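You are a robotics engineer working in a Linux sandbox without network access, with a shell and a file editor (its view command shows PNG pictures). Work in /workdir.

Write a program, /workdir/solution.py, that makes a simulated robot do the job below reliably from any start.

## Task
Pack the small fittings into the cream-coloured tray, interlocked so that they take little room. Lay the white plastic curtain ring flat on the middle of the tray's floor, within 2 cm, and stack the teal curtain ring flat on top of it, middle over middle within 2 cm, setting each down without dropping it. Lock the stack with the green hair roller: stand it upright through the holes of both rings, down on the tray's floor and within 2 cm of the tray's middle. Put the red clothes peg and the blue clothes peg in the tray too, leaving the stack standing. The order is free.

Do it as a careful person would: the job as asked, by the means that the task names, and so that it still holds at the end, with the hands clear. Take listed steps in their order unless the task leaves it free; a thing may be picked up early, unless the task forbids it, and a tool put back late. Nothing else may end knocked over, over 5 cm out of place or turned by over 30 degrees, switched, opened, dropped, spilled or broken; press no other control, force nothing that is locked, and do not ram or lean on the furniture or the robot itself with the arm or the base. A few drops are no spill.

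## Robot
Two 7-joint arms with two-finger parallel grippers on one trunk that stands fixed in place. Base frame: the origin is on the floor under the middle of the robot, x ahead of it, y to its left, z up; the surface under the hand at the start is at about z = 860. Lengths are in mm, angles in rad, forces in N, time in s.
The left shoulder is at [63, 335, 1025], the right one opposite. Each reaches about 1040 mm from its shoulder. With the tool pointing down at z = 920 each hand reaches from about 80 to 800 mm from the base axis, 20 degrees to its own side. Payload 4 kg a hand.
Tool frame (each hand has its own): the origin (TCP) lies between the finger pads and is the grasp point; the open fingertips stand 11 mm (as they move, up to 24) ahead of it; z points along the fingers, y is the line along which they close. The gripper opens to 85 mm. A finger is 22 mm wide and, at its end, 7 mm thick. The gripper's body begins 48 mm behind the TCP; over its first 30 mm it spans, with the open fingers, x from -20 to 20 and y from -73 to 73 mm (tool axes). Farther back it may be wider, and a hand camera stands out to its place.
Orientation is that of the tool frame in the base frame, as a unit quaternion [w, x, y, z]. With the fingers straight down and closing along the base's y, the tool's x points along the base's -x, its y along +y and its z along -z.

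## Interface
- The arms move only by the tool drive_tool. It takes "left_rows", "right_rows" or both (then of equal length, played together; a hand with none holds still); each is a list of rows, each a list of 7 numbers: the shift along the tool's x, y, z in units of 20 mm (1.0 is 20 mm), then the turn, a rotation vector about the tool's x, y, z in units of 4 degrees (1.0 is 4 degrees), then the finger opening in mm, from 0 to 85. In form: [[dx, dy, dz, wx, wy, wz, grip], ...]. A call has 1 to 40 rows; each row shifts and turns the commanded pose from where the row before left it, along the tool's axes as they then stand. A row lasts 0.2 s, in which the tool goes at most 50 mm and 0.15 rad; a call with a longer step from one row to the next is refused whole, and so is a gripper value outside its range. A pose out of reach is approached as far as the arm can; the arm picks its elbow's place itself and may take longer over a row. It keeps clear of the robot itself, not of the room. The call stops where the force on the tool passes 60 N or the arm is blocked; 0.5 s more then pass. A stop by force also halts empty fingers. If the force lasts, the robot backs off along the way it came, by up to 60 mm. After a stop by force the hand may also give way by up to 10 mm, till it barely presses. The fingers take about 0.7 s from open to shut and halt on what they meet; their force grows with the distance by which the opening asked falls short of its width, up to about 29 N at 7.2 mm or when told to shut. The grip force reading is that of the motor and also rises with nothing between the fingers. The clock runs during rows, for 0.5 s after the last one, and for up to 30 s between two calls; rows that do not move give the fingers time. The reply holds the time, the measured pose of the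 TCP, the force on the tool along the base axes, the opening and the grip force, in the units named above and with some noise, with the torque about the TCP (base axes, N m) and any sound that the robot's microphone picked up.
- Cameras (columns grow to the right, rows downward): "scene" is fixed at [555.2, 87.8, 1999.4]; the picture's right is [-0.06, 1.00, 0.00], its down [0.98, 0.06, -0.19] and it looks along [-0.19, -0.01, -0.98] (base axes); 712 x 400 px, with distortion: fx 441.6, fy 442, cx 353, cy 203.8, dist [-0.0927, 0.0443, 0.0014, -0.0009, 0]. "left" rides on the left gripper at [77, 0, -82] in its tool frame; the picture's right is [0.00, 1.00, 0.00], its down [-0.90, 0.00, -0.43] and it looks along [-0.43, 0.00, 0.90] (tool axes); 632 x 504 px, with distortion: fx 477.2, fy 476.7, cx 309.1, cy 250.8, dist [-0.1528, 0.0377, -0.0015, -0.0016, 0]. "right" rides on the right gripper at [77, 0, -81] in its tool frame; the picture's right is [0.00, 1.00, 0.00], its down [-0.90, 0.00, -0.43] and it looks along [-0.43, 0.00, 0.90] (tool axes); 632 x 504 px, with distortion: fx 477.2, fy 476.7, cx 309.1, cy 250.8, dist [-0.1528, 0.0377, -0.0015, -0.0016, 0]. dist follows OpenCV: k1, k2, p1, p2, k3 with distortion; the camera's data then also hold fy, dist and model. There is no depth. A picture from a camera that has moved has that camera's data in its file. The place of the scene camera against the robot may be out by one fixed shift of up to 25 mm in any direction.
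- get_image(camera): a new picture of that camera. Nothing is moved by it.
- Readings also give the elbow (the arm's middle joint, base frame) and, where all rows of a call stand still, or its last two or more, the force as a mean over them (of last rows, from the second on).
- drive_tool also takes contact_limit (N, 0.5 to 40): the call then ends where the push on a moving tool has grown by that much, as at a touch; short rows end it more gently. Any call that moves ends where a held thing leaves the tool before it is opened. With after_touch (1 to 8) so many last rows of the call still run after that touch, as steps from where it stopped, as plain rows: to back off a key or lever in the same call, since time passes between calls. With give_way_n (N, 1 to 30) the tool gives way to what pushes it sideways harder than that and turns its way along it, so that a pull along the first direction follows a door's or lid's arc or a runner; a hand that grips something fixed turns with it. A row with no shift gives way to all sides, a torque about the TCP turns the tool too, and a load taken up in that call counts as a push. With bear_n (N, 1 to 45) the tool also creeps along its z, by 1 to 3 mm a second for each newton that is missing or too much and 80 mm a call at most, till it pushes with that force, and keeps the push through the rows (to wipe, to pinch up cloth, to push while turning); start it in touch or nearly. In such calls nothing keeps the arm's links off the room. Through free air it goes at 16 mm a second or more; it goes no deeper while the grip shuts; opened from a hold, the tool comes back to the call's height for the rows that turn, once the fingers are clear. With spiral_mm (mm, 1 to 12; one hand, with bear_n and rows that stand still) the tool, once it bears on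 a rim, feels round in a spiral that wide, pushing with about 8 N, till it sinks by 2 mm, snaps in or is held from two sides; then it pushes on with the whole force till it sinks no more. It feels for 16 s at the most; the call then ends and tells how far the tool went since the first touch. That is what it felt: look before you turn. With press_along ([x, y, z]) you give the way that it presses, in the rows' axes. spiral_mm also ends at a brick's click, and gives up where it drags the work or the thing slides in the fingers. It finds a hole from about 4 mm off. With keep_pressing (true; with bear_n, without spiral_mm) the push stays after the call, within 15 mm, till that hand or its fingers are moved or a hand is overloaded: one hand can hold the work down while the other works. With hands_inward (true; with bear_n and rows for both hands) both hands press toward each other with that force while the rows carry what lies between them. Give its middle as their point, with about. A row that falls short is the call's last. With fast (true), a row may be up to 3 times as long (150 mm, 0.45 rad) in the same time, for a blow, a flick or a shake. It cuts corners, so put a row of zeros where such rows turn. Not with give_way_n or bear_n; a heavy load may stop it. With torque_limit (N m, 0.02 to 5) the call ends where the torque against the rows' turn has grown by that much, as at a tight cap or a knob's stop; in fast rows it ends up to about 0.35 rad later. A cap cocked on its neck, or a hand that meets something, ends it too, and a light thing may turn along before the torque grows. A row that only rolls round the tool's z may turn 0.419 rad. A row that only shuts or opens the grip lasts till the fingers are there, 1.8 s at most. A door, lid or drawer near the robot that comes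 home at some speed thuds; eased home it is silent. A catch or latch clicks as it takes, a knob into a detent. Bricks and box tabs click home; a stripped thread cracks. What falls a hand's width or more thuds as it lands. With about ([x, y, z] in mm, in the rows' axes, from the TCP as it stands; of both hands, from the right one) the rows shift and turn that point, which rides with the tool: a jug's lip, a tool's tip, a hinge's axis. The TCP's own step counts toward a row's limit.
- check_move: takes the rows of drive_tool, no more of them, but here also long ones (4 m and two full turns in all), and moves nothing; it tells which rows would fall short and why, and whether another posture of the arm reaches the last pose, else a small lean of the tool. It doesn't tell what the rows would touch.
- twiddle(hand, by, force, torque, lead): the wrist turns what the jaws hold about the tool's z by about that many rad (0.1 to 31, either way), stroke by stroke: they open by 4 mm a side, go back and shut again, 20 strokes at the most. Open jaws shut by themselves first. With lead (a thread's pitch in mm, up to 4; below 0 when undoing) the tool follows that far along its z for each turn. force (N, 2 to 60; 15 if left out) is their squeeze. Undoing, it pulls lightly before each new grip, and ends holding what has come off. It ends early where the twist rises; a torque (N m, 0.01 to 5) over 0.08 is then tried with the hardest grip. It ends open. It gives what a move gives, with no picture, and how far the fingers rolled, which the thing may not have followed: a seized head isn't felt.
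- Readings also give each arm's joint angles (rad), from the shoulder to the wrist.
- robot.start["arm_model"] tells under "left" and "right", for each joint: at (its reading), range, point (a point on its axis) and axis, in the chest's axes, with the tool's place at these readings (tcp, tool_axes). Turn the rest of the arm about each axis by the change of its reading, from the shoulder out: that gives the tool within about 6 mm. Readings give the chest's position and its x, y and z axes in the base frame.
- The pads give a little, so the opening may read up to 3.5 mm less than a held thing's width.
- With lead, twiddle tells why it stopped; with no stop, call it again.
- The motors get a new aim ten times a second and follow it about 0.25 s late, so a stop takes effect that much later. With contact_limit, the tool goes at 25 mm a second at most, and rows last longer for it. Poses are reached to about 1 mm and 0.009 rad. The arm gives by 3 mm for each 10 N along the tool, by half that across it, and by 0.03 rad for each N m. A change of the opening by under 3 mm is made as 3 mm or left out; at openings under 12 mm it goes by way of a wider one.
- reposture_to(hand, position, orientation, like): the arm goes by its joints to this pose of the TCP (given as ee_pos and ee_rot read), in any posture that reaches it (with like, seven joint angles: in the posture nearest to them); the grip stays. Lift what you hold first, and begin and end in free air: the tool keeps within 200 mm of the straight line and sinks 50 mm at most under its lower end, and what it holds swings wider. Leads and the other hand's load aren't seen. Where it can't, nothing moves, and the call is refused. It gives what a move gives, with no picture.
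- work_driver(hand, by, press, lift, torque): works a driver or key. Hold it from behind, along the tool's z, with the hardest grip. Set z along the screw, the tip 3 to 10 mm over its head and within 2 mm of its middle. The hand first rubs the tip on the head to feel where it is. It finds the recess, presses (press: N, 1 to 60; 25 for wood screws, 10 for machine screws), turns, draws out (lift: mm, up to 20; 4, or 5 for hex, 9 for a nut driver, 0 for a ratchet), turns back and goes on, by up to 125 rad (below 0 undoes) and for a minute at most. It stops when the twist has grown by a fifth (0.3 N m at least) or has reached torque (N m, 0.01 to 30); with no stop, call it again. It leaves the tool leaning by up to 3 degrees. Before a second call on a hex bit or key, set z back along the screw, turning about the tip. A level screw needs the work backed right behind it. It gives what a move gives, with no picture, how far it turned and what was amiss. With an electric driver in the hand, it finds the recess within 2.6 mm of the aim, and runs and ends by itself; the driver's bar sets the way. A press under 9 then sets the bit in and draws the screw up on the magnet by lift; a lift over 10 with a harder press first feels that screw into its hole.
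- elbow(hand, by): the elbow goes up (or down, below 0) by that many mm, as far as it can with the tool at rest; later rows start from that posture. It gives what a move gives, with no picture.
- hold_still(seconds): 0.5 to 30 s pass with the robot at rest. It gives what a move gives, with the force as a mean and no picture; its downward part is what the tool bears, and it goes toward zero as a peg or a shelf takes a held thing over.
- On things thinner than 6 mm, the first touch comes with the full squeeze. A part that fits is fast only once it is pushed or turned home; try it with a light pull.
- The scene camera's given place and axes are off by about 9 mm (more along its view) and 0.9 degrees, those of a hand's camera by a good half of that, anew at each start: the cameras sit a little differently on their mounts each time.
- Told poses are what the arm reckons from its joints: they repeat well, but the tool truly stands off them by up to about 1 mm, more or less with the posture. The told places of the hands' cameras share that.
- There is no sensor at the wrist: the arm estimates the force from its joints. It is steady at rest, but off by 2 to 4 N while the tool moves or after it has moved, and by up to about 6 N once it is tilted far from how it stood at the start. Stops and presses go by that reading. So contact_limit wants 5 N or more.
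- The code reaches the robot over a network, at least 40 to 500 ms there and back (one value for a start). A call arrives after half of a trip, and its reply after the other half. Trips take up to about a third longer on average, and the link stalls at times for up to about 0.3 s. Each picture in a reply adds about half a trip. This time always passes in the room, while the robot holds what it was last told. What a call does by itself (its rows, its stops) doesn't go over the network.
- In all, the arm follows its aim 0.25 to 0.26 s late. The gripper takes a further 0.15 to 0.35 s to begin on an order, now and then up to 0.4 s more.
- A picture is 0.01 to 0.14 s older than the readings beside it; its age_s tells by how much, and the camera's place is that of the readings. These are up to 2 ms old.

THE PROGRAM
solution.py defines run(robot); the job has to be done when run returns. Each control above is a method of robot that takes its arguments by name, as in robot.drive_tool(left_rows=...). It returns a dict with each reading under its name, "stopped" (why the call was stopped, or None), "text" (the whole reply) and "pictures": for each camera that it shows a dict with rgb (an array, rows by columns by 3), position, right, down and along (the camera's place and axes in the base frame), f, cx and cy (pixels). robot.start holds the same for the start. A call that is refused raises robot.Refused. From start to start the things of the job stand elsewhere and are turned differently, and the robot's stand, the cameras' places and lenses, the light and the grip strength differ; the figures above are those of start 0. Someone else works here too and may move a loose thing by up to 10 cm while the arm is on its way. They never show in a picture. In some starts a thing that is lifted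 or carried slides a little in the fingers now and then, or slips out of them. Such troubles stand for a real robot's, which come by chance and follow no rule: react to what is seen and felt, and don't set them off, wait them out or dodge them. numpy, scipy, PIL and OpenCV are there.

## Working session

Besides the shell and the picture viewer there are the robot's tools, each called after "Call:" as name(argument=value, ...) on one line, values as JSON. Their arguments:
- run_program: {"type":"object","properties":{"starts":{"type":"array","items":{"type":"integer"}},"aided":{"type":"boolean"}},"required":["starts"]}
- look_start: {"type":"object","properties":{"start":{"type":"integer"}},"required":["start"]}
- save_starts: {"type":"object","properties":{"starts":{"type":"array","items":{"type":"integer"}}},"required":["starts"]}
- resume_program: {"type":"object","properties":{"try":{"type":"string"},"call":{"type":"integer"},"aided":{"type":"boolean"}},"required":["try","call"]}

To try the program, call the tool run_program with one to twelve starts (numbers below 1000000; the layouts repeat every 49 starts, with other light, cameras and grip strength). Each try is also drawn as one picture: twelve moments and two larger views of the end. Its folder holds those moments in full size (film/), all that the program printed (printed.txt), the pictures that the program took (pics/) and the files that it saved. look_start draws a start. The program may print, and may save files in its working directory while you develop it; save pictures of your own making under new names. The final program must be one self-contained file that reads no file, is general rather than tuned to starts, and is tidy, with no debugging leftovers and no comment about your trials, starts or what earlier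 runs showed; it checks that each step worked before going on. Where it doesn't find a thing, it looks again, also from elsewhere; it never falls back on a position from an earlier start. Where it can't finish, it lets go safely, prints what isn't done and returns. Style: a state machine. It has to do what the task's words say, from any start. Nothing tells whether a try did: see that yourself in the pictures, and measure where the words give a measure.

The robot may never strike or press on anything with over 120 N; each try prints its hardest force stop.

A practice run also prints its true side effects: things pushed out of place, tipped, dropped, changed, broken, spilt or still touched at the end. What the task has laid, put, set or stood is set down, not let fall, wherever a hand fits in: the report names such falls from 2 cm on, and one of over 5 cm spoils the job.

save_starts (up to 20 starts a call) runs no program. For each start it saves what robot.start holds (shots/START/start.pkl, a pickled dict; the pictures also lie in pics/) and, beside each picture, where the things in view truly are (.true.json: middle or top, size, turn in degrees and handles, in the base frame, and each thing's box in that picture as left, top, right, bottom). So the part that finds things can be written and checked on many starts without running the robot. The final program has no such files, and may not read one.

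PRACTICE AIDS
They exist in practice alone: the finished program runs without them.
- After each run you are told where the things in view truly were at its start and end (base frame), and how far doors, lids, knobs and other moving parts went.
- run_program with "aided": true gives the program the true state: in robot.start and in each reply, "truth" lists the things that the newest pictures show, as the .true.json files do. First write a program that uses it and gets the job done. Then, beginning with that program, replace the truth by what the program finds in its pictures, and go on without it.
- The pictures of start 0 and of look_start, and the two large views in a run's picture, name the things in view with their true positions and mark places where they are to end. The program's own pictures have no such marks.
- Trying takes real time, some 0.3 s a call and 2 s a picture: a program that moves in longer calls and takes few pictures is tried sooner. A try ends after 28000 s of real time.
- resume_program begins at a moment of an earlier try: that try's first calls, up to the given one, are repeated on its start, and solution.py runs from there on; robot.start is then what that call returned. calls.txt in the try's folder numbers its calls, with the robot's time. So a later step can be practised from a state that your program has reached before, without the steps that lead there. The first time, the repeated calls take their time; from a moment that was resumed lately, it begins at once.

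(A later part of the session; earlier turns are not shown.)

```bash
cd /workdir; cat src/10_head.py src/20_arm.py src/30_view.py
```

```text
"""Pack two curtain rings, a hair roller and two clothes pegs into a tray.

The pegs go to the two ends of the tray first, then the rings are stacked in its
middle and the roller is stood through them.  Everything is found with the hand
cameras.  Lengths are in mm and angles in degrees, in the robot's base frame.
"""
from copy import copy
from dataclasses import dataclass, replace
from enum import Enum, auto
from functools import cached_property
from itertools import combinations, product

import cv2
import numpy as np
from scipy import ndimage
from scipy.optimize import least_squares, minimize
from scipy.spatial import cKDTree
from scipy.spatial.transform import Rotation

TABLE = 860.0
UP = np.array([0.0, 0.0, 1.0])


class Trouble(Exception):
    """A step did not work out; the state machine looks again and starts it anew."""


def heading(angle):
    """Level unit vector(s) at this angle from the base's x."""
    angle = np.radians(angle)
    return np.stack([np.cos(angle), np.sin(angle), np.zeros_like(angle)], axis=-1)


def bearing(vector):
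    return float(np.degrees(np.arctan2(vector[1], vector[0])))


def wrap(angle, period=360.0):
    return (angle + period / 2) % period - period / 2


def gap(a, b):
    """Level distance between two points."""
    return float(np.hypot(a[0] - b[0], a[1] - b[1]))


def at_height(point, z):
    return np.array([point[0], point[1], z], float)


def unit(vectors):
    return vectors / np.linalg.norm(vectors, axis=-1, keepdims=True)


def turn(yaw, pitch=0.0, roll=0.0):
    return Rotation.from_euler("ZYX", [yaw, pitch, roll], degrees=True).as_matrix()


# ---------------------------------------------------------------- moving the arms

TOOL_DOWN = np.diag([-1.0, 1.0, -1.0])
UPPER_ARM, FOREARM, WRIST_TO_TCP = 421.0, 314.0, 310.0
TWIST_MARGIN = 25.0
ROW_TURN = 8.0
TOUCH = 6.0
OPEN = 85.0


@dataclass(frozen=True)
class Pose:
    """A tool pose: at zero angles it points down with its camera looking along x."""
    at: np.ndarray
    yaw: float
    pitch: float = 0.0
    roll: float = 0.0

    @cached_property
    def axes(self):
        return turn(self.yaw, self.pitch, self.roll) @ TOOL_DOWN

    @staticmethod
    def of(at, axes):
        angles = Rotation.from_matrix(axes @ TOOL_DOWN).as_euler("ZYX", degrees=True)
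        return Pose(np.array(at, float), *map(float, angles))

    def shifted(self, by):
        return replace(self, at=self.at + by)

    def raised_to(self, z):
        return replace(self, at=at_height(self.at, z))


def tip_lead(opening):
    """How far the fingertips, which swing on a linkage, stand ahead of the TCP."""
    link = 57.15
    return 24.3 - link + np.sqrt(link ** 2 - (opening / 2 - 5.1) ** 2)


class Arm:
    """One arm with its gripper; keeps track of the pose that it was last told."""

    def __init__(self, robot, side):
        self.robot, self.side = robot, side
        self.reading = robot.start
        model = robot.start["arm_model"][side]
        self.shoulder = np.add(robot.start["chest position"], model["point"][1])
        self.twist_sign = -np.sign(np.dot(model["axis"][6], model["tool_axes"][2]))
        self.swing_sign = np.sign(model["axis"][0][2])
        self.joint_ends = np.array(model["range"])[:, 1]
        self.model = (np.array(model["at"]), np.add(robot.start["chest position"], model["point"] + [model["tcp"]]),
                      unit(np.array(model["axis"] + model["tool_axes"], float)))
        self.aim = self.pose
        self.grip = OPEN

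    @property
    def pose(self):
        w, x, y, z = self.reading[self.side + "_ee_rot"]
        return Pose.of(self.reading[self.side + "_ee_pos"], Rotation.from_quat([x, y, z, w]).as_matrix())

    @property
    def width(self):
        return self.reading[self.side + "_width"]

    @property
    def joints(self):
        return np.array(self.reading[self.side + "_joint angles"])

    def twist(self, pose):
        """The hand's yaw against the arm's direction; the last joint ends at 0 and 360."""
        return (pose.yaw - bearing(pose.at - self.shoulder)) % 360

    def reaches(self, pose):
        """Whether the arm takes this pose elbow up, with its joints off their ends."""
        x, _, z = pose.axes.T
        line = pose.at - WRIST_TO_TCP * z - self.shoulder
        length = np.linalg.norm(line)
        if not 265 < length < UPPER_ARM + FOREARM - 15:
            return False
        along = (UPPER_ARM ** 2 - FOREARM ** 2 + length ** 2) / (2 * length)
        across = unit(np.cross(np.cross(line, UP), line))
        forearm = unit(line * (1 - along / length) - across * np.sqrt(UPPER_ARM ** 2 - along ** 2))
        end_stop = unit(z * (forearm @ z) - forearm)
        return (0.3 < np.arccos(forearm @ z) < 1.95
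                and x @ end_stop < np.cos(np.radians(TWIST_MARGIN))
                and TWIST_MARGIN <= self.twist(pose) <= 360 - TWIST_MARGIN)

    def chain(self, joints):
        """Points on the joints' axes with the TCP last, and those axes with the tool's three last."""
        rest, points, axes = map(np.copy, self.model)
        for j, angle in enumerate(joints - rest):
            spin = cv2.Rodrigues(axes[j] * angle)[0].T
            points[j + 1:] = points[j] + (points[j + 1:] - points[j]) @ spin
            axes[j + 1:] = axes[j + 1:] @ spin
        return points, axes

    def course(self, joints, poses, locked=()):
        """The postures in which the arm takes these poses; it moves its joints as little as it can."""
        postures = []
        for pose in poses:
            points, axes = self.chain(joints)
            rates = np.c_[np.cross(axes[:7], points[7] - points[:7]), axes[:7]]
            rates[list(locked)] = 0
            error = np.r_[pose.at - points[7], Rotation.from_matrix(pose.axes @ axes[7:]).as_rotvec()]
            joints = joints + error @ np.linalg.pinv(rates)
            postures.append(joints)
        return np.array(postures)

    def path(self, start, goal, step, twist=None):
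        """Poses along a straight line, turning the way that the last joint allows."""
        first = self.twist(start) if twist is None else twist
        last = self.twist(goal)
        if abs(wrap(goal.yaw - start.yaw)) < 1 and gap(start.at, goal.at) < 1:
            last = first + wrap(last - first)
        count = max(1, int(np.ceil(np.linalg.norm(goal.at - start.at) / step)))
        while True:
            poses = [start]
            for s in np.arange(1, count + 1) / count:
                at = start.at + s * (goal.at - start.at)
                poses.append(Pose(at, bearing(at - self.shoulder) + first + s * (last - first),
                                  start.pitch + s * (goal.pitch - start.pitch),
                                  start.roll + s * (goal.roll - start.roll)))
            turns = np.diff([(p.yaw, p.pitch, p.roll) for p in poses], axis=0)
            if abs(last - first) / count < 30 and np.abs(wrap(turns)).sum(axis=1).max() < ROW_TURN:
                return poses[1:]
            count += 1

    def way_to(self, goal, step=40.0):
        joint = 180 + self.twist_sign * np.degrees(self.joints[6])
        return self.path(self.aim, goal, step, joint + wrap(self.twist(self.aim) - joint))

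    def go(self, goal, step=40.0, grip=None, touch=None):
        """Move straight to a pose.  With touch (N), return whether a touch ended the move."""
        if grip is not None:
            self.grip = float(grip)
        poses = self.way_to(goal, step)
        return any(self.follow(poses[first:first + 40], touch) for first in range(0, len(poses), 40))

    def follow(self, poses, touch):
        start, rows = self.aim, []
        for before, after in zip([start] + poses, poses):
            shift = before.axes.T @ (after.at - before.at) / 20
            spin = Rotation.from_matrix(before.axes.T @ after.axes).as_rotvec(degrees=True) / 4
            rows.append([*shift.tolist(), *spin.tolist(), self.grip])
        self.drive(rows, **({"contact_limit": touch} if touch else {}))
        here, goal, stopped = self.pose, poses[-1], self.reading["stopped"]
        if stopped and touch and "as much as was asked" in stopped:
            line = unit(goal.at - start.at)
            self.aim = replace(goal, at=start.at + line * ((here.at - start.at) @ line))
            return True
        slant = Rotation.from_matrix(here.axes @ goal.axes.T).as_rotvec(degrees=True)
        if stopped or np.linalg.norm(here.at - goal.at) > 5 or np.linalg.norm(slant) > 3:
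            self.aim = here
            raise Trouble(stopped or f"the {self.side} arm fell short of its aim")
        # Over long moves the readings correct what drift there is in the told pose.
        trust = 0.3 if np.linalg.norm(goal.at - start.at) > 25 and not touch else 0.0
        self.aim = Pose.of(goal.at + trust * (here.at - goal.at),
                           Rotation.from_rotvec(trust * slant, degrees=True).as_matrix() @ goal.axes)
        return False

    def drive(self, rows, **options):
        try:
            self.reading = self.robot.drive_tool(**{self.side + "_rows": rows}, **options)
        except self.robot.Refused as refusal:
            raise Trouble(f"a move was refused: {refusal}") from refusal

    def swivelled(self, angle):
        """The posture with the tool where it is and the third joint, which swings the elbow, at this angle."""
        joints = self.joints
        joints[[0, 2, 4]] = self.swing_sign * np.radians(bearing(self.aim.at - self.shoulder)) + angle, angle, 0.0
        joints[6] = self.twist_sign * np.radians(self.twist(self.aim) - 180)
        return self.course(joints, [self.aim] * 6, locked=[2])[-1]

    def take_posture(self, joints):
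        """Swing the elbow over; the tool strays a little meanwhile, so this needs free air."""
        try:
            if abs(self.joints[2]) > 1.0:
                self.reading = self.robot.elbow(hand=self.side, by=80)
            self.reading = self.robot.reposture_to(
                hand=self.side, position=self.aim.at.tolist(), like=joints.tolist(),
                orientation=Rotation.from_matrix(self.aim.axes).as_quat()[[3, 0, 1, 2]].tolist())
        except self.robot.Refused:
            return

        self.grip = float(opening)
        self.drive([[0.0] * 6 + [self.grip]] * 2)
        return self.width


# ---------------------------------------------------------------- the hand cameras

class View:
    """A hand camera's picture, with the camera's place and the part that the fingers leave free."""

    def __init__(self, picture, tool, opening, mount, table_colour):
        self.rgb = np.asarray(picture["rgb"], np.float32) + 8
        self.table_colour = table_colour
        self.focal = np.array([picture["f"], picture.get("fy", picture["f"])])
        self.middle = np.array([picture["cx"], picture["cy"]])
        self.dist = np.array(picture.get("dist", np.zeros(5)), float)
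        self.told_at = np.array(picture["position"], float)
        self.told_axes = Rotation.from_matrix(
            np.array([picture["right"], picture["down"], picture["along"]]).T).as_matrix()
        self.tool, self.opening = tool, opening
        self.remount(mount)

    def remount(self, mount):
        """Correct the told place by a shift (mm) and a turn (degrees) in the camera's axes."""
        self.at = self.told_at + self.told_axes @ mount[:3]
        self.axes = self.told_axes @ Rotation.from_rotvec(mount[3:], degrees=True).as_matrix()

    def seen_from(self, origin, axes):
        """The same view in the frame of a thing."""
        view = copy(self)
        view.at, view.axes = (self.at - origin) @ axes, axes.T @ self.axes
        view.tool = Pose.of((self.tool.at - origin) @ axes, axes.T @ self.tool.axes)
        return view

    def pixels(self, points):
        local = (points - self.at) @ self.axes
        depth = np.maximum(local[..., 2], 1.0)
        x, y = np.clip(local[..., 0] / depth, -1.2, 1.2), np.clip(local[..., 1] / depth, -1.2, 1.2)
        k1, k2, p1, p2, k3 = self.dist
        r = x * x + y * y
        bulge = 1 + r * (k1 + r * (k2 + r * k3))
        return self.middle + self.focal * np.stack([x * bulge + 2 * p1 * x * y + p2 * (r + 2 * x * x),
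                                                    y * bulge + 2 * p2 * x * y + p1 * (r + 2 * y * y)], -1)

    def shows(self, points, pixels=None):
        """Whether the points lie in the picture and not behind the fingers."""
        pixels = self.pixels(points) if pixels is None else pixels
        inside = ((pixels > 2) & (pixels < np.array(self.rgb.shape[1::-1]) - 3)).all(-1)
        camera = (self.at - self.tool.at) @ self.tool.axes
        ray = (points - self.at) @ self.tool.axes
        at_tips = camera + ray * ((tip_lead(self.opening) + 3 - camera[2]) / np.maximum(ray[..., 2:], 1e-6))
        return inside & ((at_tips[..., 0] > 13) | (np.abs(at_tips[..., 1]) < self.opening / 2 - 2))

    def colours(self, points):
        """The colours toward a 2-d array of points, as multiples of the table's, and where they are valid."""
        pixels = self.pixels(points)
        rgb = cv2.remap(self.rgb, pixels.astype(np.float32), None, cv2.INTER_LINEAR,
                        borderMode=cv2.BORDER_REPLICATE)
        return rgb / self.table_colour, self.shows(points, pixels)

    def onto(self, points, z):
        """Where the sight lines through the points meet a height."""
        ray = points - self.at
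        return self.at + ray * ((z - self.at[2]) / ray[..., 2])[..., None]

    def spot(self, z=TABLE):
        """The middle of what the picture shows at a height."""
        return self.onto(self.at + self.axes @ [0.0, -0.18, 1.0], z)


class Sheet:
    """A level square grid onto which pictures are laid; rows go along x, columns along y."""

    def __init__(self, middle, half, step):
        self.step, self.count = step, 2 * int(half / step) + 1
        self.corner = np.array(middle[:2], float) - step * (self.count // 2)

    def points(self, z):
        return self.point(np.moveaxis(np.indices((self.count, self.count)), 0, -1), z)

    def point(self, cells, z):
        level = self.corner + self.step * np.asarray(cells, float)
        return np.concatenate([level, np.full(level.shape[:-1] + (1,), z)], -1)

    def cells(self, points):
        return (points[..., :2] - self.corner) / self.step


def blur(image, sigma):
    return cv2.GaussianBlur(image, (0, 0), sigma)


def grain(rgb, fine=0.8, coarse=4.0):
    """The fine pattern of a surface, freed from light and shade."""
    light = np.log(rgb.mean(-1))
    return np.clip(blur(light, fine) - blur(light, coarse), -0.05, 0.05)


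def peak(scores):
    """The place of a score map's top, finer than a cell, or None where it is on the border."""
    cell = np.array(np.unravel_index(np.argmax(scores), scores.shape))
    if (cell == 0).any() or (cell == np.array(scores.shape) - 1).any():
        return None
    around = scores[cell[0] - 1:cell[0] + 2, cell[1] - 1:cell[1] + 2]
    return cell + [(a - c) / (2 * (a - 2 * b + c) - 1e-9) for a, b, c in (around[:, 1], around[1])]


def matching_spots(first, second, slack, patch=18):
    """Pairs of table points at which two views show the same bit of the table's grain."""
    sheet = Sheet((first.spot() + second.spot()) / 2, 260, 1.0)
    (one, seen_one), (two, seen_two) = (v.colours(sheet.points(TABLE)) for v in (first, second))
    one, two = grain(one), grain(two)
    wide = patch + slack
    both = ndimage.minimum_filter(seen_one, 2 * patch + 1, mode="constant") & \
        ndimage.minimum_filter(seen_two, 2 * wide + 1, mode="constant")
    pairs = []
    for i, j in np.argwhere(both[::24, ::24]) * 24:
        if min(i, j) < wide or max(i, j) >= sheet.count - wide:
            continue
        scores = cv2.matchTemplate(two[i - wide:i + wide + 1, j - wide:j + wide + 1],
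                                   one[i - patch:i + patch + 1, j - patch:j + patch + 1], cv2.TM_CCOEFF_NORMED)
        top = peak(scores)
        if top is not None and scores.max() > 0.45:
            pairs.append(sheet.point([(i, j), top - slack + (i, j)], TABLE))
    return np.reshape(pairs, (-1, 2, 3))


def find_mount(views):
    """How a camera truly sits on its hand: so that all its views agree on the table's grain.

    Each view may also sway a little by itself, as the arm does.  Returns None unless the result is borne out."""
    spreads = np.r_[[6.0] * 3, [0.6] * 3, [0.6, 0.6] * len(views)]
    unknown = np.zeros(len(spreads))

    def misses(trial, sights):
        for view in views:
            view.remount(trial[:6])
        sway = trial[6:].reshape(-1, 2)
        met = [[views[k].onto(views[k].at + rays @ views[k].axes.T, TABLE)[:, :2] + sway[k] for k, rays in sight]
               for sight in sights]
        return np.concatenate([a - b for a, b in met]) * (views[0].told_at[2] - TABLE) / (views[0].at[2] - TABLE)

    for slack, scales in ((22, (12.0, 4.0, 1.5, 0.6)), (5, (0.6, 0.3, 0.3))):
        sights = []
        for both in combinations(range(len(views)), 2):
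            pairs = matching_spots(*(views[k] for k in both), slack)
            sights.append([(k, (pairs[:, n] - views[k].at) @ views[k].axes) for n, k in enumerate(both)])
        for scale in scales:
            weights = 5 / np.hypot(1, np.linalg.norm(misses(unknown, sights), axis=1, keepdims=True) / scale)
            unknown = least_squares(lambda trial: np.r_[(weights * misses(trial, sights)).ravel(), trial / spreads],
                                    unknown, x_scale=spreads, max_nfev=10).x
        agreeing = (np.linalg.norm(misses(unknown, sights), axis=1) < 0.6).sum()
    debug("mount", unknown, agreeing)
    return unknown[:6] if agreeing >= 60 and np.abs(unknown / spreads).max() < 5 else None


def find_table_colour(views):
    """The colour that most of the table has in a camera's pictures."""
    seen = []
    for view in views:
        rgb, valid = view.colours(Sheet(view.spot(), 130, 4.0).points(TABLE))
        seen.append(rgb[valid] * view.table_colour)
    logs = np.log(np.concatenate(seen))
    light = logs.mean(-1, keepdims=True)
    return np.exp(np.median(logs - light, axis=0) + np.median(light)).astype(np.float32)
```

```bash
cd /workdir; cat src/40_find.py
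```

```text
# ---------------------------------------------------------------- finding the things

WHITE, TEAL, ROLLER, RED, BLUE = "white ring", "teal ring", "hair roller", "red peg", "blue peg"
RINGS, PEGS = (WHITE, TEAL), (RED, BLUE)
ORDER = (*PEGS, *RINGS, ROLLER)

# Each colour against the table's, as log(green / red) + i log(blue / green).
TINTS = {WHITE: 0.09 + 0.16j, TEAL: 0.52 + 0.06j, ROLLER: 0.28 - 0.21j, RED: -0.95 - 0.07j, BLUE: 0.25 + 0.42j}
RING_RADIUS, RING_TUBE, RING_HEIGHT, RING_FACETS = 20.7, 6.0, 12.0, 14
ROLLER_RADIUS, ROLLER_BORE, ROLLER_HEIGHT, ROLLER_FACETS = 13.8, 7.4, 62.0, 16
PEG_LENGTH, PEG_HEIGHT = 72.0, 12.0
TRAY_RIM, TRAY_HALF, TRAY_FLOOR = TABLE + 45, np.array([82.0, 97.0]), TABLE + 4


@dataclass(frozen=True)
class Thing:
    """A thing as seen: its middle and its heading (a peg's nose, a corner of a ring or the roller).

    A fallen roller lies on its side, headed toward its top; a fallen ring lies aslant on something.
    Exact ones were measured closely."""
    name: str
    at: np.ndarray
    yaw: float = 0.0
    score: float = 0.0
    fallen: bool = False
    exact: bool = False


def tints(rgb):
    """Greenness, blueness and lightness."""
    red, green, blue = np.moveaxis(np.log(rgb), -1, 0)
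    return green - red, blue - green, (red + green + blue) / 3


def likeness(rgb, name):
    """How fully colours are a thing's own (1 at full), with or without the cast of the light round about."""
    green, blue, _ = tints(rgb)
    cast = [cv2.medianBlur(np.rint(np.clip(part, -0.3, 0.3) * 200 + 60).astype(np.uint8), 81) / 200 - 0.3
            for part in (green, blue)]
    ratios = np.array([green + 1j * blue, green - cast[0] + 1j * (blue - cast[1])]) / TINTS[name]
    return (ratios.real - np.abs(ratios.imag)).max(0)


def around(image, radius, count=16):
    """For each cell, the image's values at points on a circle round it."""
    pad = int(radius) + 1
    padded = np.pad(image, pad)
    steps = np.rint(radius * heading(np.arange(count) * 360 / count)[:, :2]).astype(int) + pad
    return np.array([padded[i:i + image.shape[0], j:j + image.shape[1]] for i, j in steps])


def summits(scores, least, apart):
    cells = np.argwhere((scores > least) & (scores == ndimage.maximum_filter(scores, apart)))
    return sorted(map(tuple, cells), key=lambda cell: -scores[cell])[:4]


def spot_rings(view, sheet, name, z):
    """Bands of the ring's size and colour that stand out both inward and outward."""
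    rgb, seen = view.colours(sheet.points(z))
    rgb = blur(rgb, 1.2)
    green, blue, light = tints(rgb)
    feature = green if name == TEAL else 0.5 * light + blue
    inner, band, outer = (around(feature, radius) for radius in (10.0, RING_RADIUS, 31.5))
    contrast = np.minimum(band - outer, band - inner + 0.15) * around(seen, 31.5)
    scores = np.sort(contrast, axis=0)[4] + 0.3 * contrast.mean(0)
    like = likeness(rgb, name)
    coloured = around((like > 0.35) & (like < 2.3), RING_RADIUS).mean(0) > 0.55
    return [Thing(name, sheet.point(cell, z), score=float(scores[cell]))
            for cell in summits(scores * coloured, 0.14, 15)]


def spot_standing_rollers(view, sheet, top):
    """Green discs of the roller's size with a black bore."""
    rgb, seen = view.colours(sheet.points(top))
    rgb = blur(rgb, 0.8)
    light, face = tints(rgb)[2], (ROLLER_RADIUS + ROLLER_BORE) / 2
    contrast = np.sort(around(light, face), axis=0)[2] - around(light, 4.5).max(0)
    coloured = around((likeness(rgb, ROLLER) > 0.35) & seen, face).mean(0) > 0.7
    return [Thing(ROLLER, sheet.point(cell, top - ROLLER_HEIGHT / 2), score=float(contrast[cell]))
            for cell in summits(contrast * coloured, 0.5, 15)]


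def long_shape(name):
    """The length of a peg or a lying roller, and its half widths at the tail and at the nose."""
    return (ROLLER_HEIGHT, 13.5, 13.5) if name == ROLLER else (PEG_LENGTH, 9.0, 4.5)


def patch_round(image, sheet, thing):
    """An image's values round a long thing, in rows from its tail to its nose."""
    points = thing.at + np.dstack(np.mgrid[-50:51, -28:29]) @ heading(np.array([thing.yaw, thing.yaw + 90]))
    return ndimage.map_coordinates(image, np.moveaxis(sheet.cells(points), -1, 0), order=1, mode="nearest")


def rate_long_thing(like, light, sheet, thing):
    """Head a guess the way that its outline fits best, and score the fit; a peg's taper counts extra.

    Glare has no dark parts and what lies off the table has no light ground: these score nothing."""
    length, tail, nose = long_shape(thing.name)
    along, across = np.mgrid[-50:51, -28:29]
    half_width = np.interp(along, (-length / 2, length / 2), (tail, nose))
    inside = np.minimum(length / 2 - np.abs(along), half_width - np.abs(across))
    shape, patch = np.clip(inside / 4 + 0.7, 0, 1).ravel(), patch_round(like, sheet, thing).ravel()
    ahead, behind = np.corrcoef(shape, patch)[0, 1], np.corrcoef(shape[::-1], patch)[0, 1]
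    light = patch_round(light, sheet, thing)
    ground = np.median(light[inside < -4])
    if max(ahead, behind) < 0.75 or ground < -1.3 or np.percentile(light[inside > 0], 20) > ground - 0.15:
        return thing
    return replace(thing, yaw=thing.yaw + 180 * (behind > ahead), score=max(ahead, behind) + 2 * abs(ahead - behind))


def without_bands(like):
    """Take out what runs far along y, as all does that shows beyond the table's front edge."""
    smooth = cv2.blur(np.maximum(like, 0).astype(np.float32), (15, 1))
    return like - ndimage.grey_opening(smooth, size=(1, 95))


def spot_long_things(view, sheet, name, z):
    """Patches of a peg's or a lying roller's colour and shape."""
    rgb, seen = view.colours(sheet.points(z))
    rgb = blur(rgb, 0.7)
    light = tints(rgb)[2]
    like = without_bands(likeness(rgb, name) * seen * ndimage.binary_dilation(light > -2.1, iterations=3))
    border = ~ndimage.binary_erosion(seen, iterations=3)
    length, tail, _ = long_shape(name)
    things = []
    for least in (0.42, 0.6) if name == ROLLER else (0.15, 0.28, 0.42, 0.6):
        labels, _ = ndimage.label(ndimage.binary_closing(like > least, iterations=2))
        for label in np.setdiff1d(np.flatnonzero(np.bincount(labels.ravel()) > 400), np.r_[0, labels[border]]):
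            points = sheet.point(np.argwhere(labels == label), z)
            middle = points.mean(0)
            way = np.linalg.eigh(np.cov(points.T))[1][:, -1]
            ends = np.percentile((points - middle) @ way, [0.5, 99.5])
            sides = np.percentile((points - middle) @ np.cross(UP, way), [1, 99])
            if -9 < np.ptp(ends) - length < 18 and np.ptp(sides) < 2 * tail + 12:
                guess = Thing(name, middle + way * ends.mean(), bearing(way), fallen=name == ROLLER)
                things.append(rate_long_thing(np.clip(like / least - 0.5, 0, 1), light, sheet, guess))
    things = sorted((thing for thing in things if thing.score), key=lambda thing: -thing.score)
    return [thing for i, thing in enumerate(things) if all(gap(thing.at, other.at) > 20 for other in things[:i])]


def spot(view, name, middle, half, base=TABLE):
    """Whatever looks like the named thing in a square round a point, lying at a height."""
    sheet = Sheet(middle, half, 1.0)
    if name in RINGS:
        return spot_rings(view, sheet, name, base + RING_HEIGHT / 2)
    if name in PEGS:
        return spot_long_things(view, sheet, name, base + PEG_HEIGHT / 2 + 1)
    return spot_standing_rollers(view, sheet, base + ROLLER_HEIGHT) or spot_long_things(view, sheet, name, base + 12)


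# Outlines are traced along lines that cross them, and fitted with a circle.

ANGLES = np.arange(0.0, 360.0, 1.5)
FEATURES = {WHITE: lambda rgb: np.sqrt(rgb[..., 2]) - 0.85 * np.sqrt(rgb[..., 0]),
            TEAL: lambda rgb: rgb[..., 1] - rgb[..., 0],
            "dark": lambda rgb: -rgb[..., :2].mean(-1)}


def trace(view, feature, middle, radius, tube, reach, either_way=False):
    """How far outside the outline of a level hoop the edge lies, all round.

    Returns the outward directions, the distances and the edges' strengths."""
    spine = middle + radius * heading(ANGLES)
    outward = unit(np.cross(spine - view.at, heading(ANGLES + 90)))
    offsets = np.linspace(-reach, reach, 41)
    rgb, seen = view.colours(spine[:, None] + outward[:, None] * (tube + offsets)[:, None])
    pixel = np.linalg.norm(middle - view.at) / view.focal[0]
    fall = -ndimage.gaussian_filter(feature(rgb), (1.0, pixel * 20 / reach), (0, 1), mode=("wrap", "nearest"))
    fall = np.abs(fall) if either_way else fall
    strength = fall.max(1)
    weights = np.maximum(fall - 0.6 * strength[:, None], 0) * (np.abs(offsets - offsets[fall.argmax(1), None]) < 4 * pixel)
    return outward, weights @ offsets / (weights.sum(1) + 1e-9), np.maximum(strength, 0) * seen.all(1)


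def robust_fit(design, distance, sure, reach):
    """A linear fit to traced edges that heeds stray ones less and less; returns it with its errors."""
    weights = sure
    for scale in (0.5 * reach, 0.25 * reach, 0.12 * reach, 0.12 * reach):
        weighted = design.T * weights
        change = np.linalg.solve(weighted @ design + 1e-3 * np.eye(design.shape[1]), weighted @ distance)
        error = distance - design @ change
        weights = sure / (1 + (error / scale) ** 2)
    return change, error


@dataclass(frozen=True)
class Circle:
    middle: np.ndarray
    corner: float
    swell: float
    share: float


def fit_circle(views, feature, middle, radius, tube=0.0, facets=0, reaches=(4.0, 2.0, 1.5)):
    """Fit a round outline; its height too where there are several views.

    A faceted outline also gives the bearing of one of its corners.  The share tells
    how much of the whole outline was found where the fit has it."""
    middle, swell, free = np.array(middle, float), 0.0, 3 if len(views) > 1 else 2
    ripple = np.tile(heading(facets * ANGLES)[:, :2] * bool(facets), (len(views), 1))
    for reach in reaches:
        outward, distance, strength = map(np.concatenate, zip(
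            *(trace(view, feature, middle, radius + swell, tube, reach) for view in views)))
        sure = np.minimum(strength / (np.percentile(strength, 80) + 1e-9), 1) ** 2
        change, error = robust_fit(np.c_[outward[:, :free], np.ones(len(outward)), ripple], distance, sure, reach)
        middle[:free] += change[:free]
        swell += change[free]
    share = float(np.mean((np.abs(error) < 0.5) & (sure > 0.1)))
    return Circle(middle, bearing(change[-2:]) / max(facets, 1), float(swell), share)


def seam_depths(view, feature, middle, corners):
    """How much a ring's colour gives way at each corner of its outline; its gap lies at one of them."""
    lifts = np.radians(np.linspace(0, 65, 8))[:, None, None]
    angles = np.arange(0.0, 360.0, 0.5)
    skin = middle + (RING_RADIUS + RING_TUBE * np.cos(lifts)) * heading(angles) + RING_TUBE * np.sin(lifts) * UP
    rgb, seen = view.colours(skin)
    colour = ndimage.gaussian_filter1d(feature(rgb), 1.2, mode="wrap")
    dip = (np.minimum(np.roll(colour, 8, 1), np.roll(colour, -8, 1)) - colour) * seen / np.percentile(colour, 75)
    dip = ndimage.maximum_filter1d(np.sort(dip, axis=0)[-4:].mean(0), 11, mode="wrap")
    return dip[(corners * 2).astype(int) % len(angles)]


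def measure(views, thing):
    """Measure a ring or a standing roller exactly; None where its outline isn't there.

    A ring is six-sided to the touch, with a corner at its gap; where that is faint, a known heading decides."""
    if thing.name in RINGS:
        feature = FEATURES[thing.name]
        ring = fit_circle(views, feature, thing.at, RING_RADIUS, RING_TUBE, RING_FACETS, (7.0, 4.0, 2.0, 1.5))
        if ring.share < 0.4 or not -2.2 < ring.swell < 1.5:
            return None
        corners = (ring.corner + np.arange(RING_FACETS) * 360 / RING_FACETS) % 360
        odds = np.mean([seam_depths(view, feature, ring.middle, corners) for view in views], axis=0)
        odds -= thing.exact * 0.15 * np.minimum(np.abs(wrap(corners - thing.yaw, 60)) / 7, 1) ** 2
        return replace(thing, at=ring.middle, yaw=float(corners[odds.argmax()]), exact=True)
    bore = fit_circle(views, FEATURES["dark"], thing.at + UP * ROLLER_HEIGHT / 2, ROLLER_BORE)
    if bore.share < 0.6 or abs(bore.swell) > 1.2:
        return None
    rim = fit_circle(views[-1:], FEATURES["dark"], bore.middle, ROLLER_RADIUS, 0, ROLLER_FACETS, reaches=(1.2,))
    yaw = thing.yaw + wrap(rim.corner - thing.yaw, 360 / ROLLER_FACETS)
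    return replace(thing, at=bore.middle - UP * ROLLER_HEIGHT / 2, yaw=yaw, exact=True)


def fit_held_roller(view, foot, axes):
    """Settle a guess of the held roller onto its foot's near edge, its head's far edge and its bore.

    It may have slid and swung between the pads.  Returns the share of the edges found, the foot and the axes."""
    for reach in (4.0, 3.0, 1.5, 1.2):
        local = view.seen_from(foot, axes)
        near, hinge = heading(ANGLES) @ unit(at_height(local.at, 0)), local.tool.axes[:, 1]
        edges = []
        for z, radius, arc, far in ((0.0, ROLLER_RADIUS, near > 0.2, False),
                                    (ROLLER_HEIGHT, ROLLER_RADIUS, near < -0.75, True),
                                    (ROLLER_HEIGHT, ROLLER_BORE, near > -2, False)):
            outward, distance, strength = trace(local, FEATURES["dark"], UP * z, radius, 0, reach, either_way=far)
            swing = np.cross(hinge, UP * z + radius * heading(ANGLES) - local.tool.at) * np.radians(1)
            sure = np.minimum(strength / (np.percentile(strength[arc], 60) + 1e-9), 1) ** 2 / arc.sum()
            weight = 0.1 if far and reach > 2 else 1.0
            edges.append(np.c_[outward, (outward * swing).sum(1), distance, weight * sure][arc])
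        table = np.concatenate(edges)
        change, _ = robust_fit(table[:, :4], table[:, 4], table[:, 5], reach)
        spin = Rotation.from_rotvec(view.tool.axes[:, 1] * change[3], degrees=True).as_matrix()
        foot, axes = view.tool.at + spin @ (foot - view.tool.at) + axes @ change[:3], spin @ axes
    shares = [np.mean(np.abs(edge[:, 4] - edge[:, :4] @ change) < 0.35) for edge in edges]
    return np.dot((0.45, 0.2, 0.35), shares), foot, axes


def locate_held_roller(views, foot, axes):
    """How well the held roller is made out, and its foot and axes in the tool's frame, from a guess of them.

    It stands still in the pictures, so their brightest parts show it free of dark things behind it."""
    view, tool = copy(views[-1]), views[-1].tool
    view.opening, view.rgb = OPEN, np.max([each.rgb for each in views], axis=0)
    guess = tool.at + tool.axes @ foot
    fits = [fit_held_roller(view, guess + ahead * heading(tool.yaw) - down * UP, tool.axes @ axes)
            for ahead, down in product((0, 4, -4, 8, -8), (0, 5, 10))]
    share, foot, axes = max(fits, key=lambda fit: fit[0] - 0.008 * np.linalg.norm(fit[1] - guess))
    return share, (foot - tool.at) @ tool.axes, tool.axes.T @ axes


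# The tray is known by its light rim.

def tray_outline(middle, yaw):
    """Points along the straight parts of the rim, side by side."""
    steps = np.linspace(-0.85, 0.85, 40)
    ones = np.ones_like(steps)
    level = np.array([np.c_[ones, steps], np.c_[steps, ones], np.c_[-ones, steps], np.c_[steps, -ones]]) * TRAY_HALF
    return at_height(middle, TRAY_RIM) + level @ heading(np.array([yaw, yaw + 90.0]))


def rim_map(views, sheet):
    """How much like a thin light line at the rim's height, and like the tray's floor, each cell is."""
    lines, floors, counts = np.zeros((3, sheet.count, sheet.count), np.float32)
    for view in views:
        rgb, seen = view.colours(sheet.points(TRAY_RIM))
        green, blue, light = tints(blur(rgb, 1.6 / sheet.step))
        xx, yy, xy = (cv2.Sobel(light, -1, i, j) / (2 * sheet.step) ** 2 for i, j in ((2, 0), (0, 2), (1, 1)))
        seen = ndimage.binary_erosion(seen, iterations=3)
        lines += seen * np.tanh(np.maximum(np.hypot((xx - yy) / 2, xy) - (xx + yy) / 2, 0) / 0.025)
        floors += seen * (np.hypot(green - 0.03, blue + 0.15) < 0.1)
        counts += seen
    return lines / np.maximum(counts, 1), floors / np.maximum(counts, 1), counts > 0


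def fit_tray(views, tray):
    """Settle a guess onto the rim; None unless the rim is seen there on sides that cross."""
    sheet = Sheet(tray.at, 150, 1.0)
    lines, _, seen = rim_map(views, sheet)

    def along_rim(image, place):
        cells = sheet.cells(tray_outline(place, place[2]))
        return ndimage.map_coordinates(image, np.moveaxis(cells, -1, 0), order=1)

    place = np.r_[tray.at[:2], tray.yaw]
    for sigma in (2.5, 1.0):
        soft = blur(lines, sigma)
        place = minimize(lambda p: -along_rim(soft, p).sum(), place, method="Nelder-Mead", options={
            "initial_simplex": np.vstack([place, place + sigma * np.eye(3)]), "xatol": 0.05, "fatol": 0.05}).x
    visible = along_rim(seen.astype(np.float32), place) > 0.99
    found = (along_rim(lines, place) > 0.35) & visible
    sides = found.mean(1)
    if found.sum() < 0.75 * visible.sum() or min(sides[::2].max(), sides[1::2].max()) < 0.3:
        return None
    return Thing("tray", at_height(place, TRAY_FLOOR), float(place[2]), float(found.mean()))


def find_tray(views, middle, half):
    """Search a square round a point for the tray."""
    sheet, stamp = Sheet(middle, half, 2.0), Sheet((0, 0), 130, 2.0)
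    lines, floors, _ = rim_map(views, sheet)
    lines = blur(ndimage.maximum_filter(lines, 2), 0.8)
    guesses = []
    for yaw in np.arange(0.0, 180.0, 3.0):
        rim = np.zeros((stamp.count, stamp.count), np.float32)
        rim[tuple(np.rint(stamp.cells(tray_outline((0, 0), yaw))).astype(int).reshape(-1, 2).T)] = 1
        floor = (np.abs(stamp.points(0) @ turn(yaw))[..., :2] < TRAY_HALF - 6).all(-1).astype(np.float32)
        scores = sum(cv2.filter2D(image, -1, weight * kernel / kernel.sum(), borderType=cv2.BORDER_CONSTANT)
                     for image, kernel, weight in ((lines, rim, 1.0), (floors, floor, 0.5)))
        cell = np.unravel_index(scores.argmax(), scores.shape)
        guesses.append(Thing("tray", sheet.point(cell, TRAY_FLOOR), yaw, float(scores[cell])))
    best = max(guesses, key=lambda guess: guess.score)
    return fit_tray(views, best) if best.score > 0.6 else None


# What stands in the hands' way.

def find_wall(first, second):
    """The y of the wall on the right: just past where two views cease to agree on the table's grain."""
    xs, ys = np.arange(270.0, 520.0), np.arange(-800.0, -440.0)
    points = np.stack(np.broadcast_arrays(xs, ys[:, None], TABLE), -1)
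    (one, seen_one), (two, seen_two) = first.colours(points), second.colours(points)
    seen = seen_one & seen_two
    one, two = (np.sign(g - cv2.blur(g, (21, 1))) * seen for g in (grain(one), grain(two)))
    agreement = ndimage.uniform_filter1d((one * two).sum(1) / np.maximum(seen.sum(1), 60), 5)
    table = ndimage.binary_opening(agreement > 0.45 * np.percentile(agreement, 85), iterations=6)
    return float(ys[table.argmax()]) - 15 if table.any() else None


def relief(views, sheet):
    """Points on what stands above the table, from views taken a little apart at one height.

    Also returns the points at which the table is bare."""
    first, layers = views[0], []
    for view in views:
        rgb, seen = view.colours(sheet.points(TABLE))
        logs = np.log(rgb)
        layers.append(np.dstack([np.tanh((blur(logs, 0.8) - blur(logs, 5.0)) / 0.06), seen]).astype(np.float32))
    slides = [(view.at - first.at)[:2] / sheet.step for view in views[1:]]
    stretches = np.arange(-24 // sheet.step, 45 // sheet.step) / np.linalg.norm(slides[0])
    costs = np.zeros((len(stretches), sheet.count, sheet.count), np.float32)
    for cost, stretch in zip(costs, stretches):
        for layer, (down, right) in zip(layers[1:], slides):
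            moved = cv2.warpAffine(layer, np.array([[1, 0, right * stretch], [0, 1, down * stretch]]), layer.shape[:2])
            both = cv2.blur(moved[..., 3] * layers[0][..., 3], (9, 9)) > 0.999
            cost += np.where(both, blur(np.abs(moved - layers[0])[..., :3].mean(-1), 2.5) / len(slides), np.inf)
    known = np.isfinite(costs)
    usual = np.where(known, costs, 0).sum(0) / np.maximum(known.sum(0), 1)
    best = costs.argmin(0)
    rivals = np.where(np.abs(np.arange(len(costs))[:, None, None] - best) > 2, costs, np.inf).min(0)
    sure = (costs.min(0) < np.minimum(0.6 * usual, 0.8 * rivals)) & (usual > 0.2) & known[stretches == 0][0]
    heights = TABLE + (first.at[2] - TABLE) * stretches[best] / (1 + stretches[best])
    steady = ndimage.maximum_filter(best, 3) - ndimage.minimum_filter(best, 3) <= 2
    raised = ndimage.binary_opening(sure & steady & (heights > TABLE + 16), np.ones((3, 3)))
    labels, _ = ndimage.label(raised)
    points = first.onto(sheet.points(TABLE), heights)
    solid = points[raised & (np.bincount(labels.ravel())[labels] > 40)]
    borne = cKDTree(solid[solid[:, 2] < TABLE + 60, :2]).query(solid[:, :2])[0] < 15
    return solid[borne | (solid[:, 2] < TABLE + 80)], points[sure & (np.abs(heights - TABLE) < 16)]
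```

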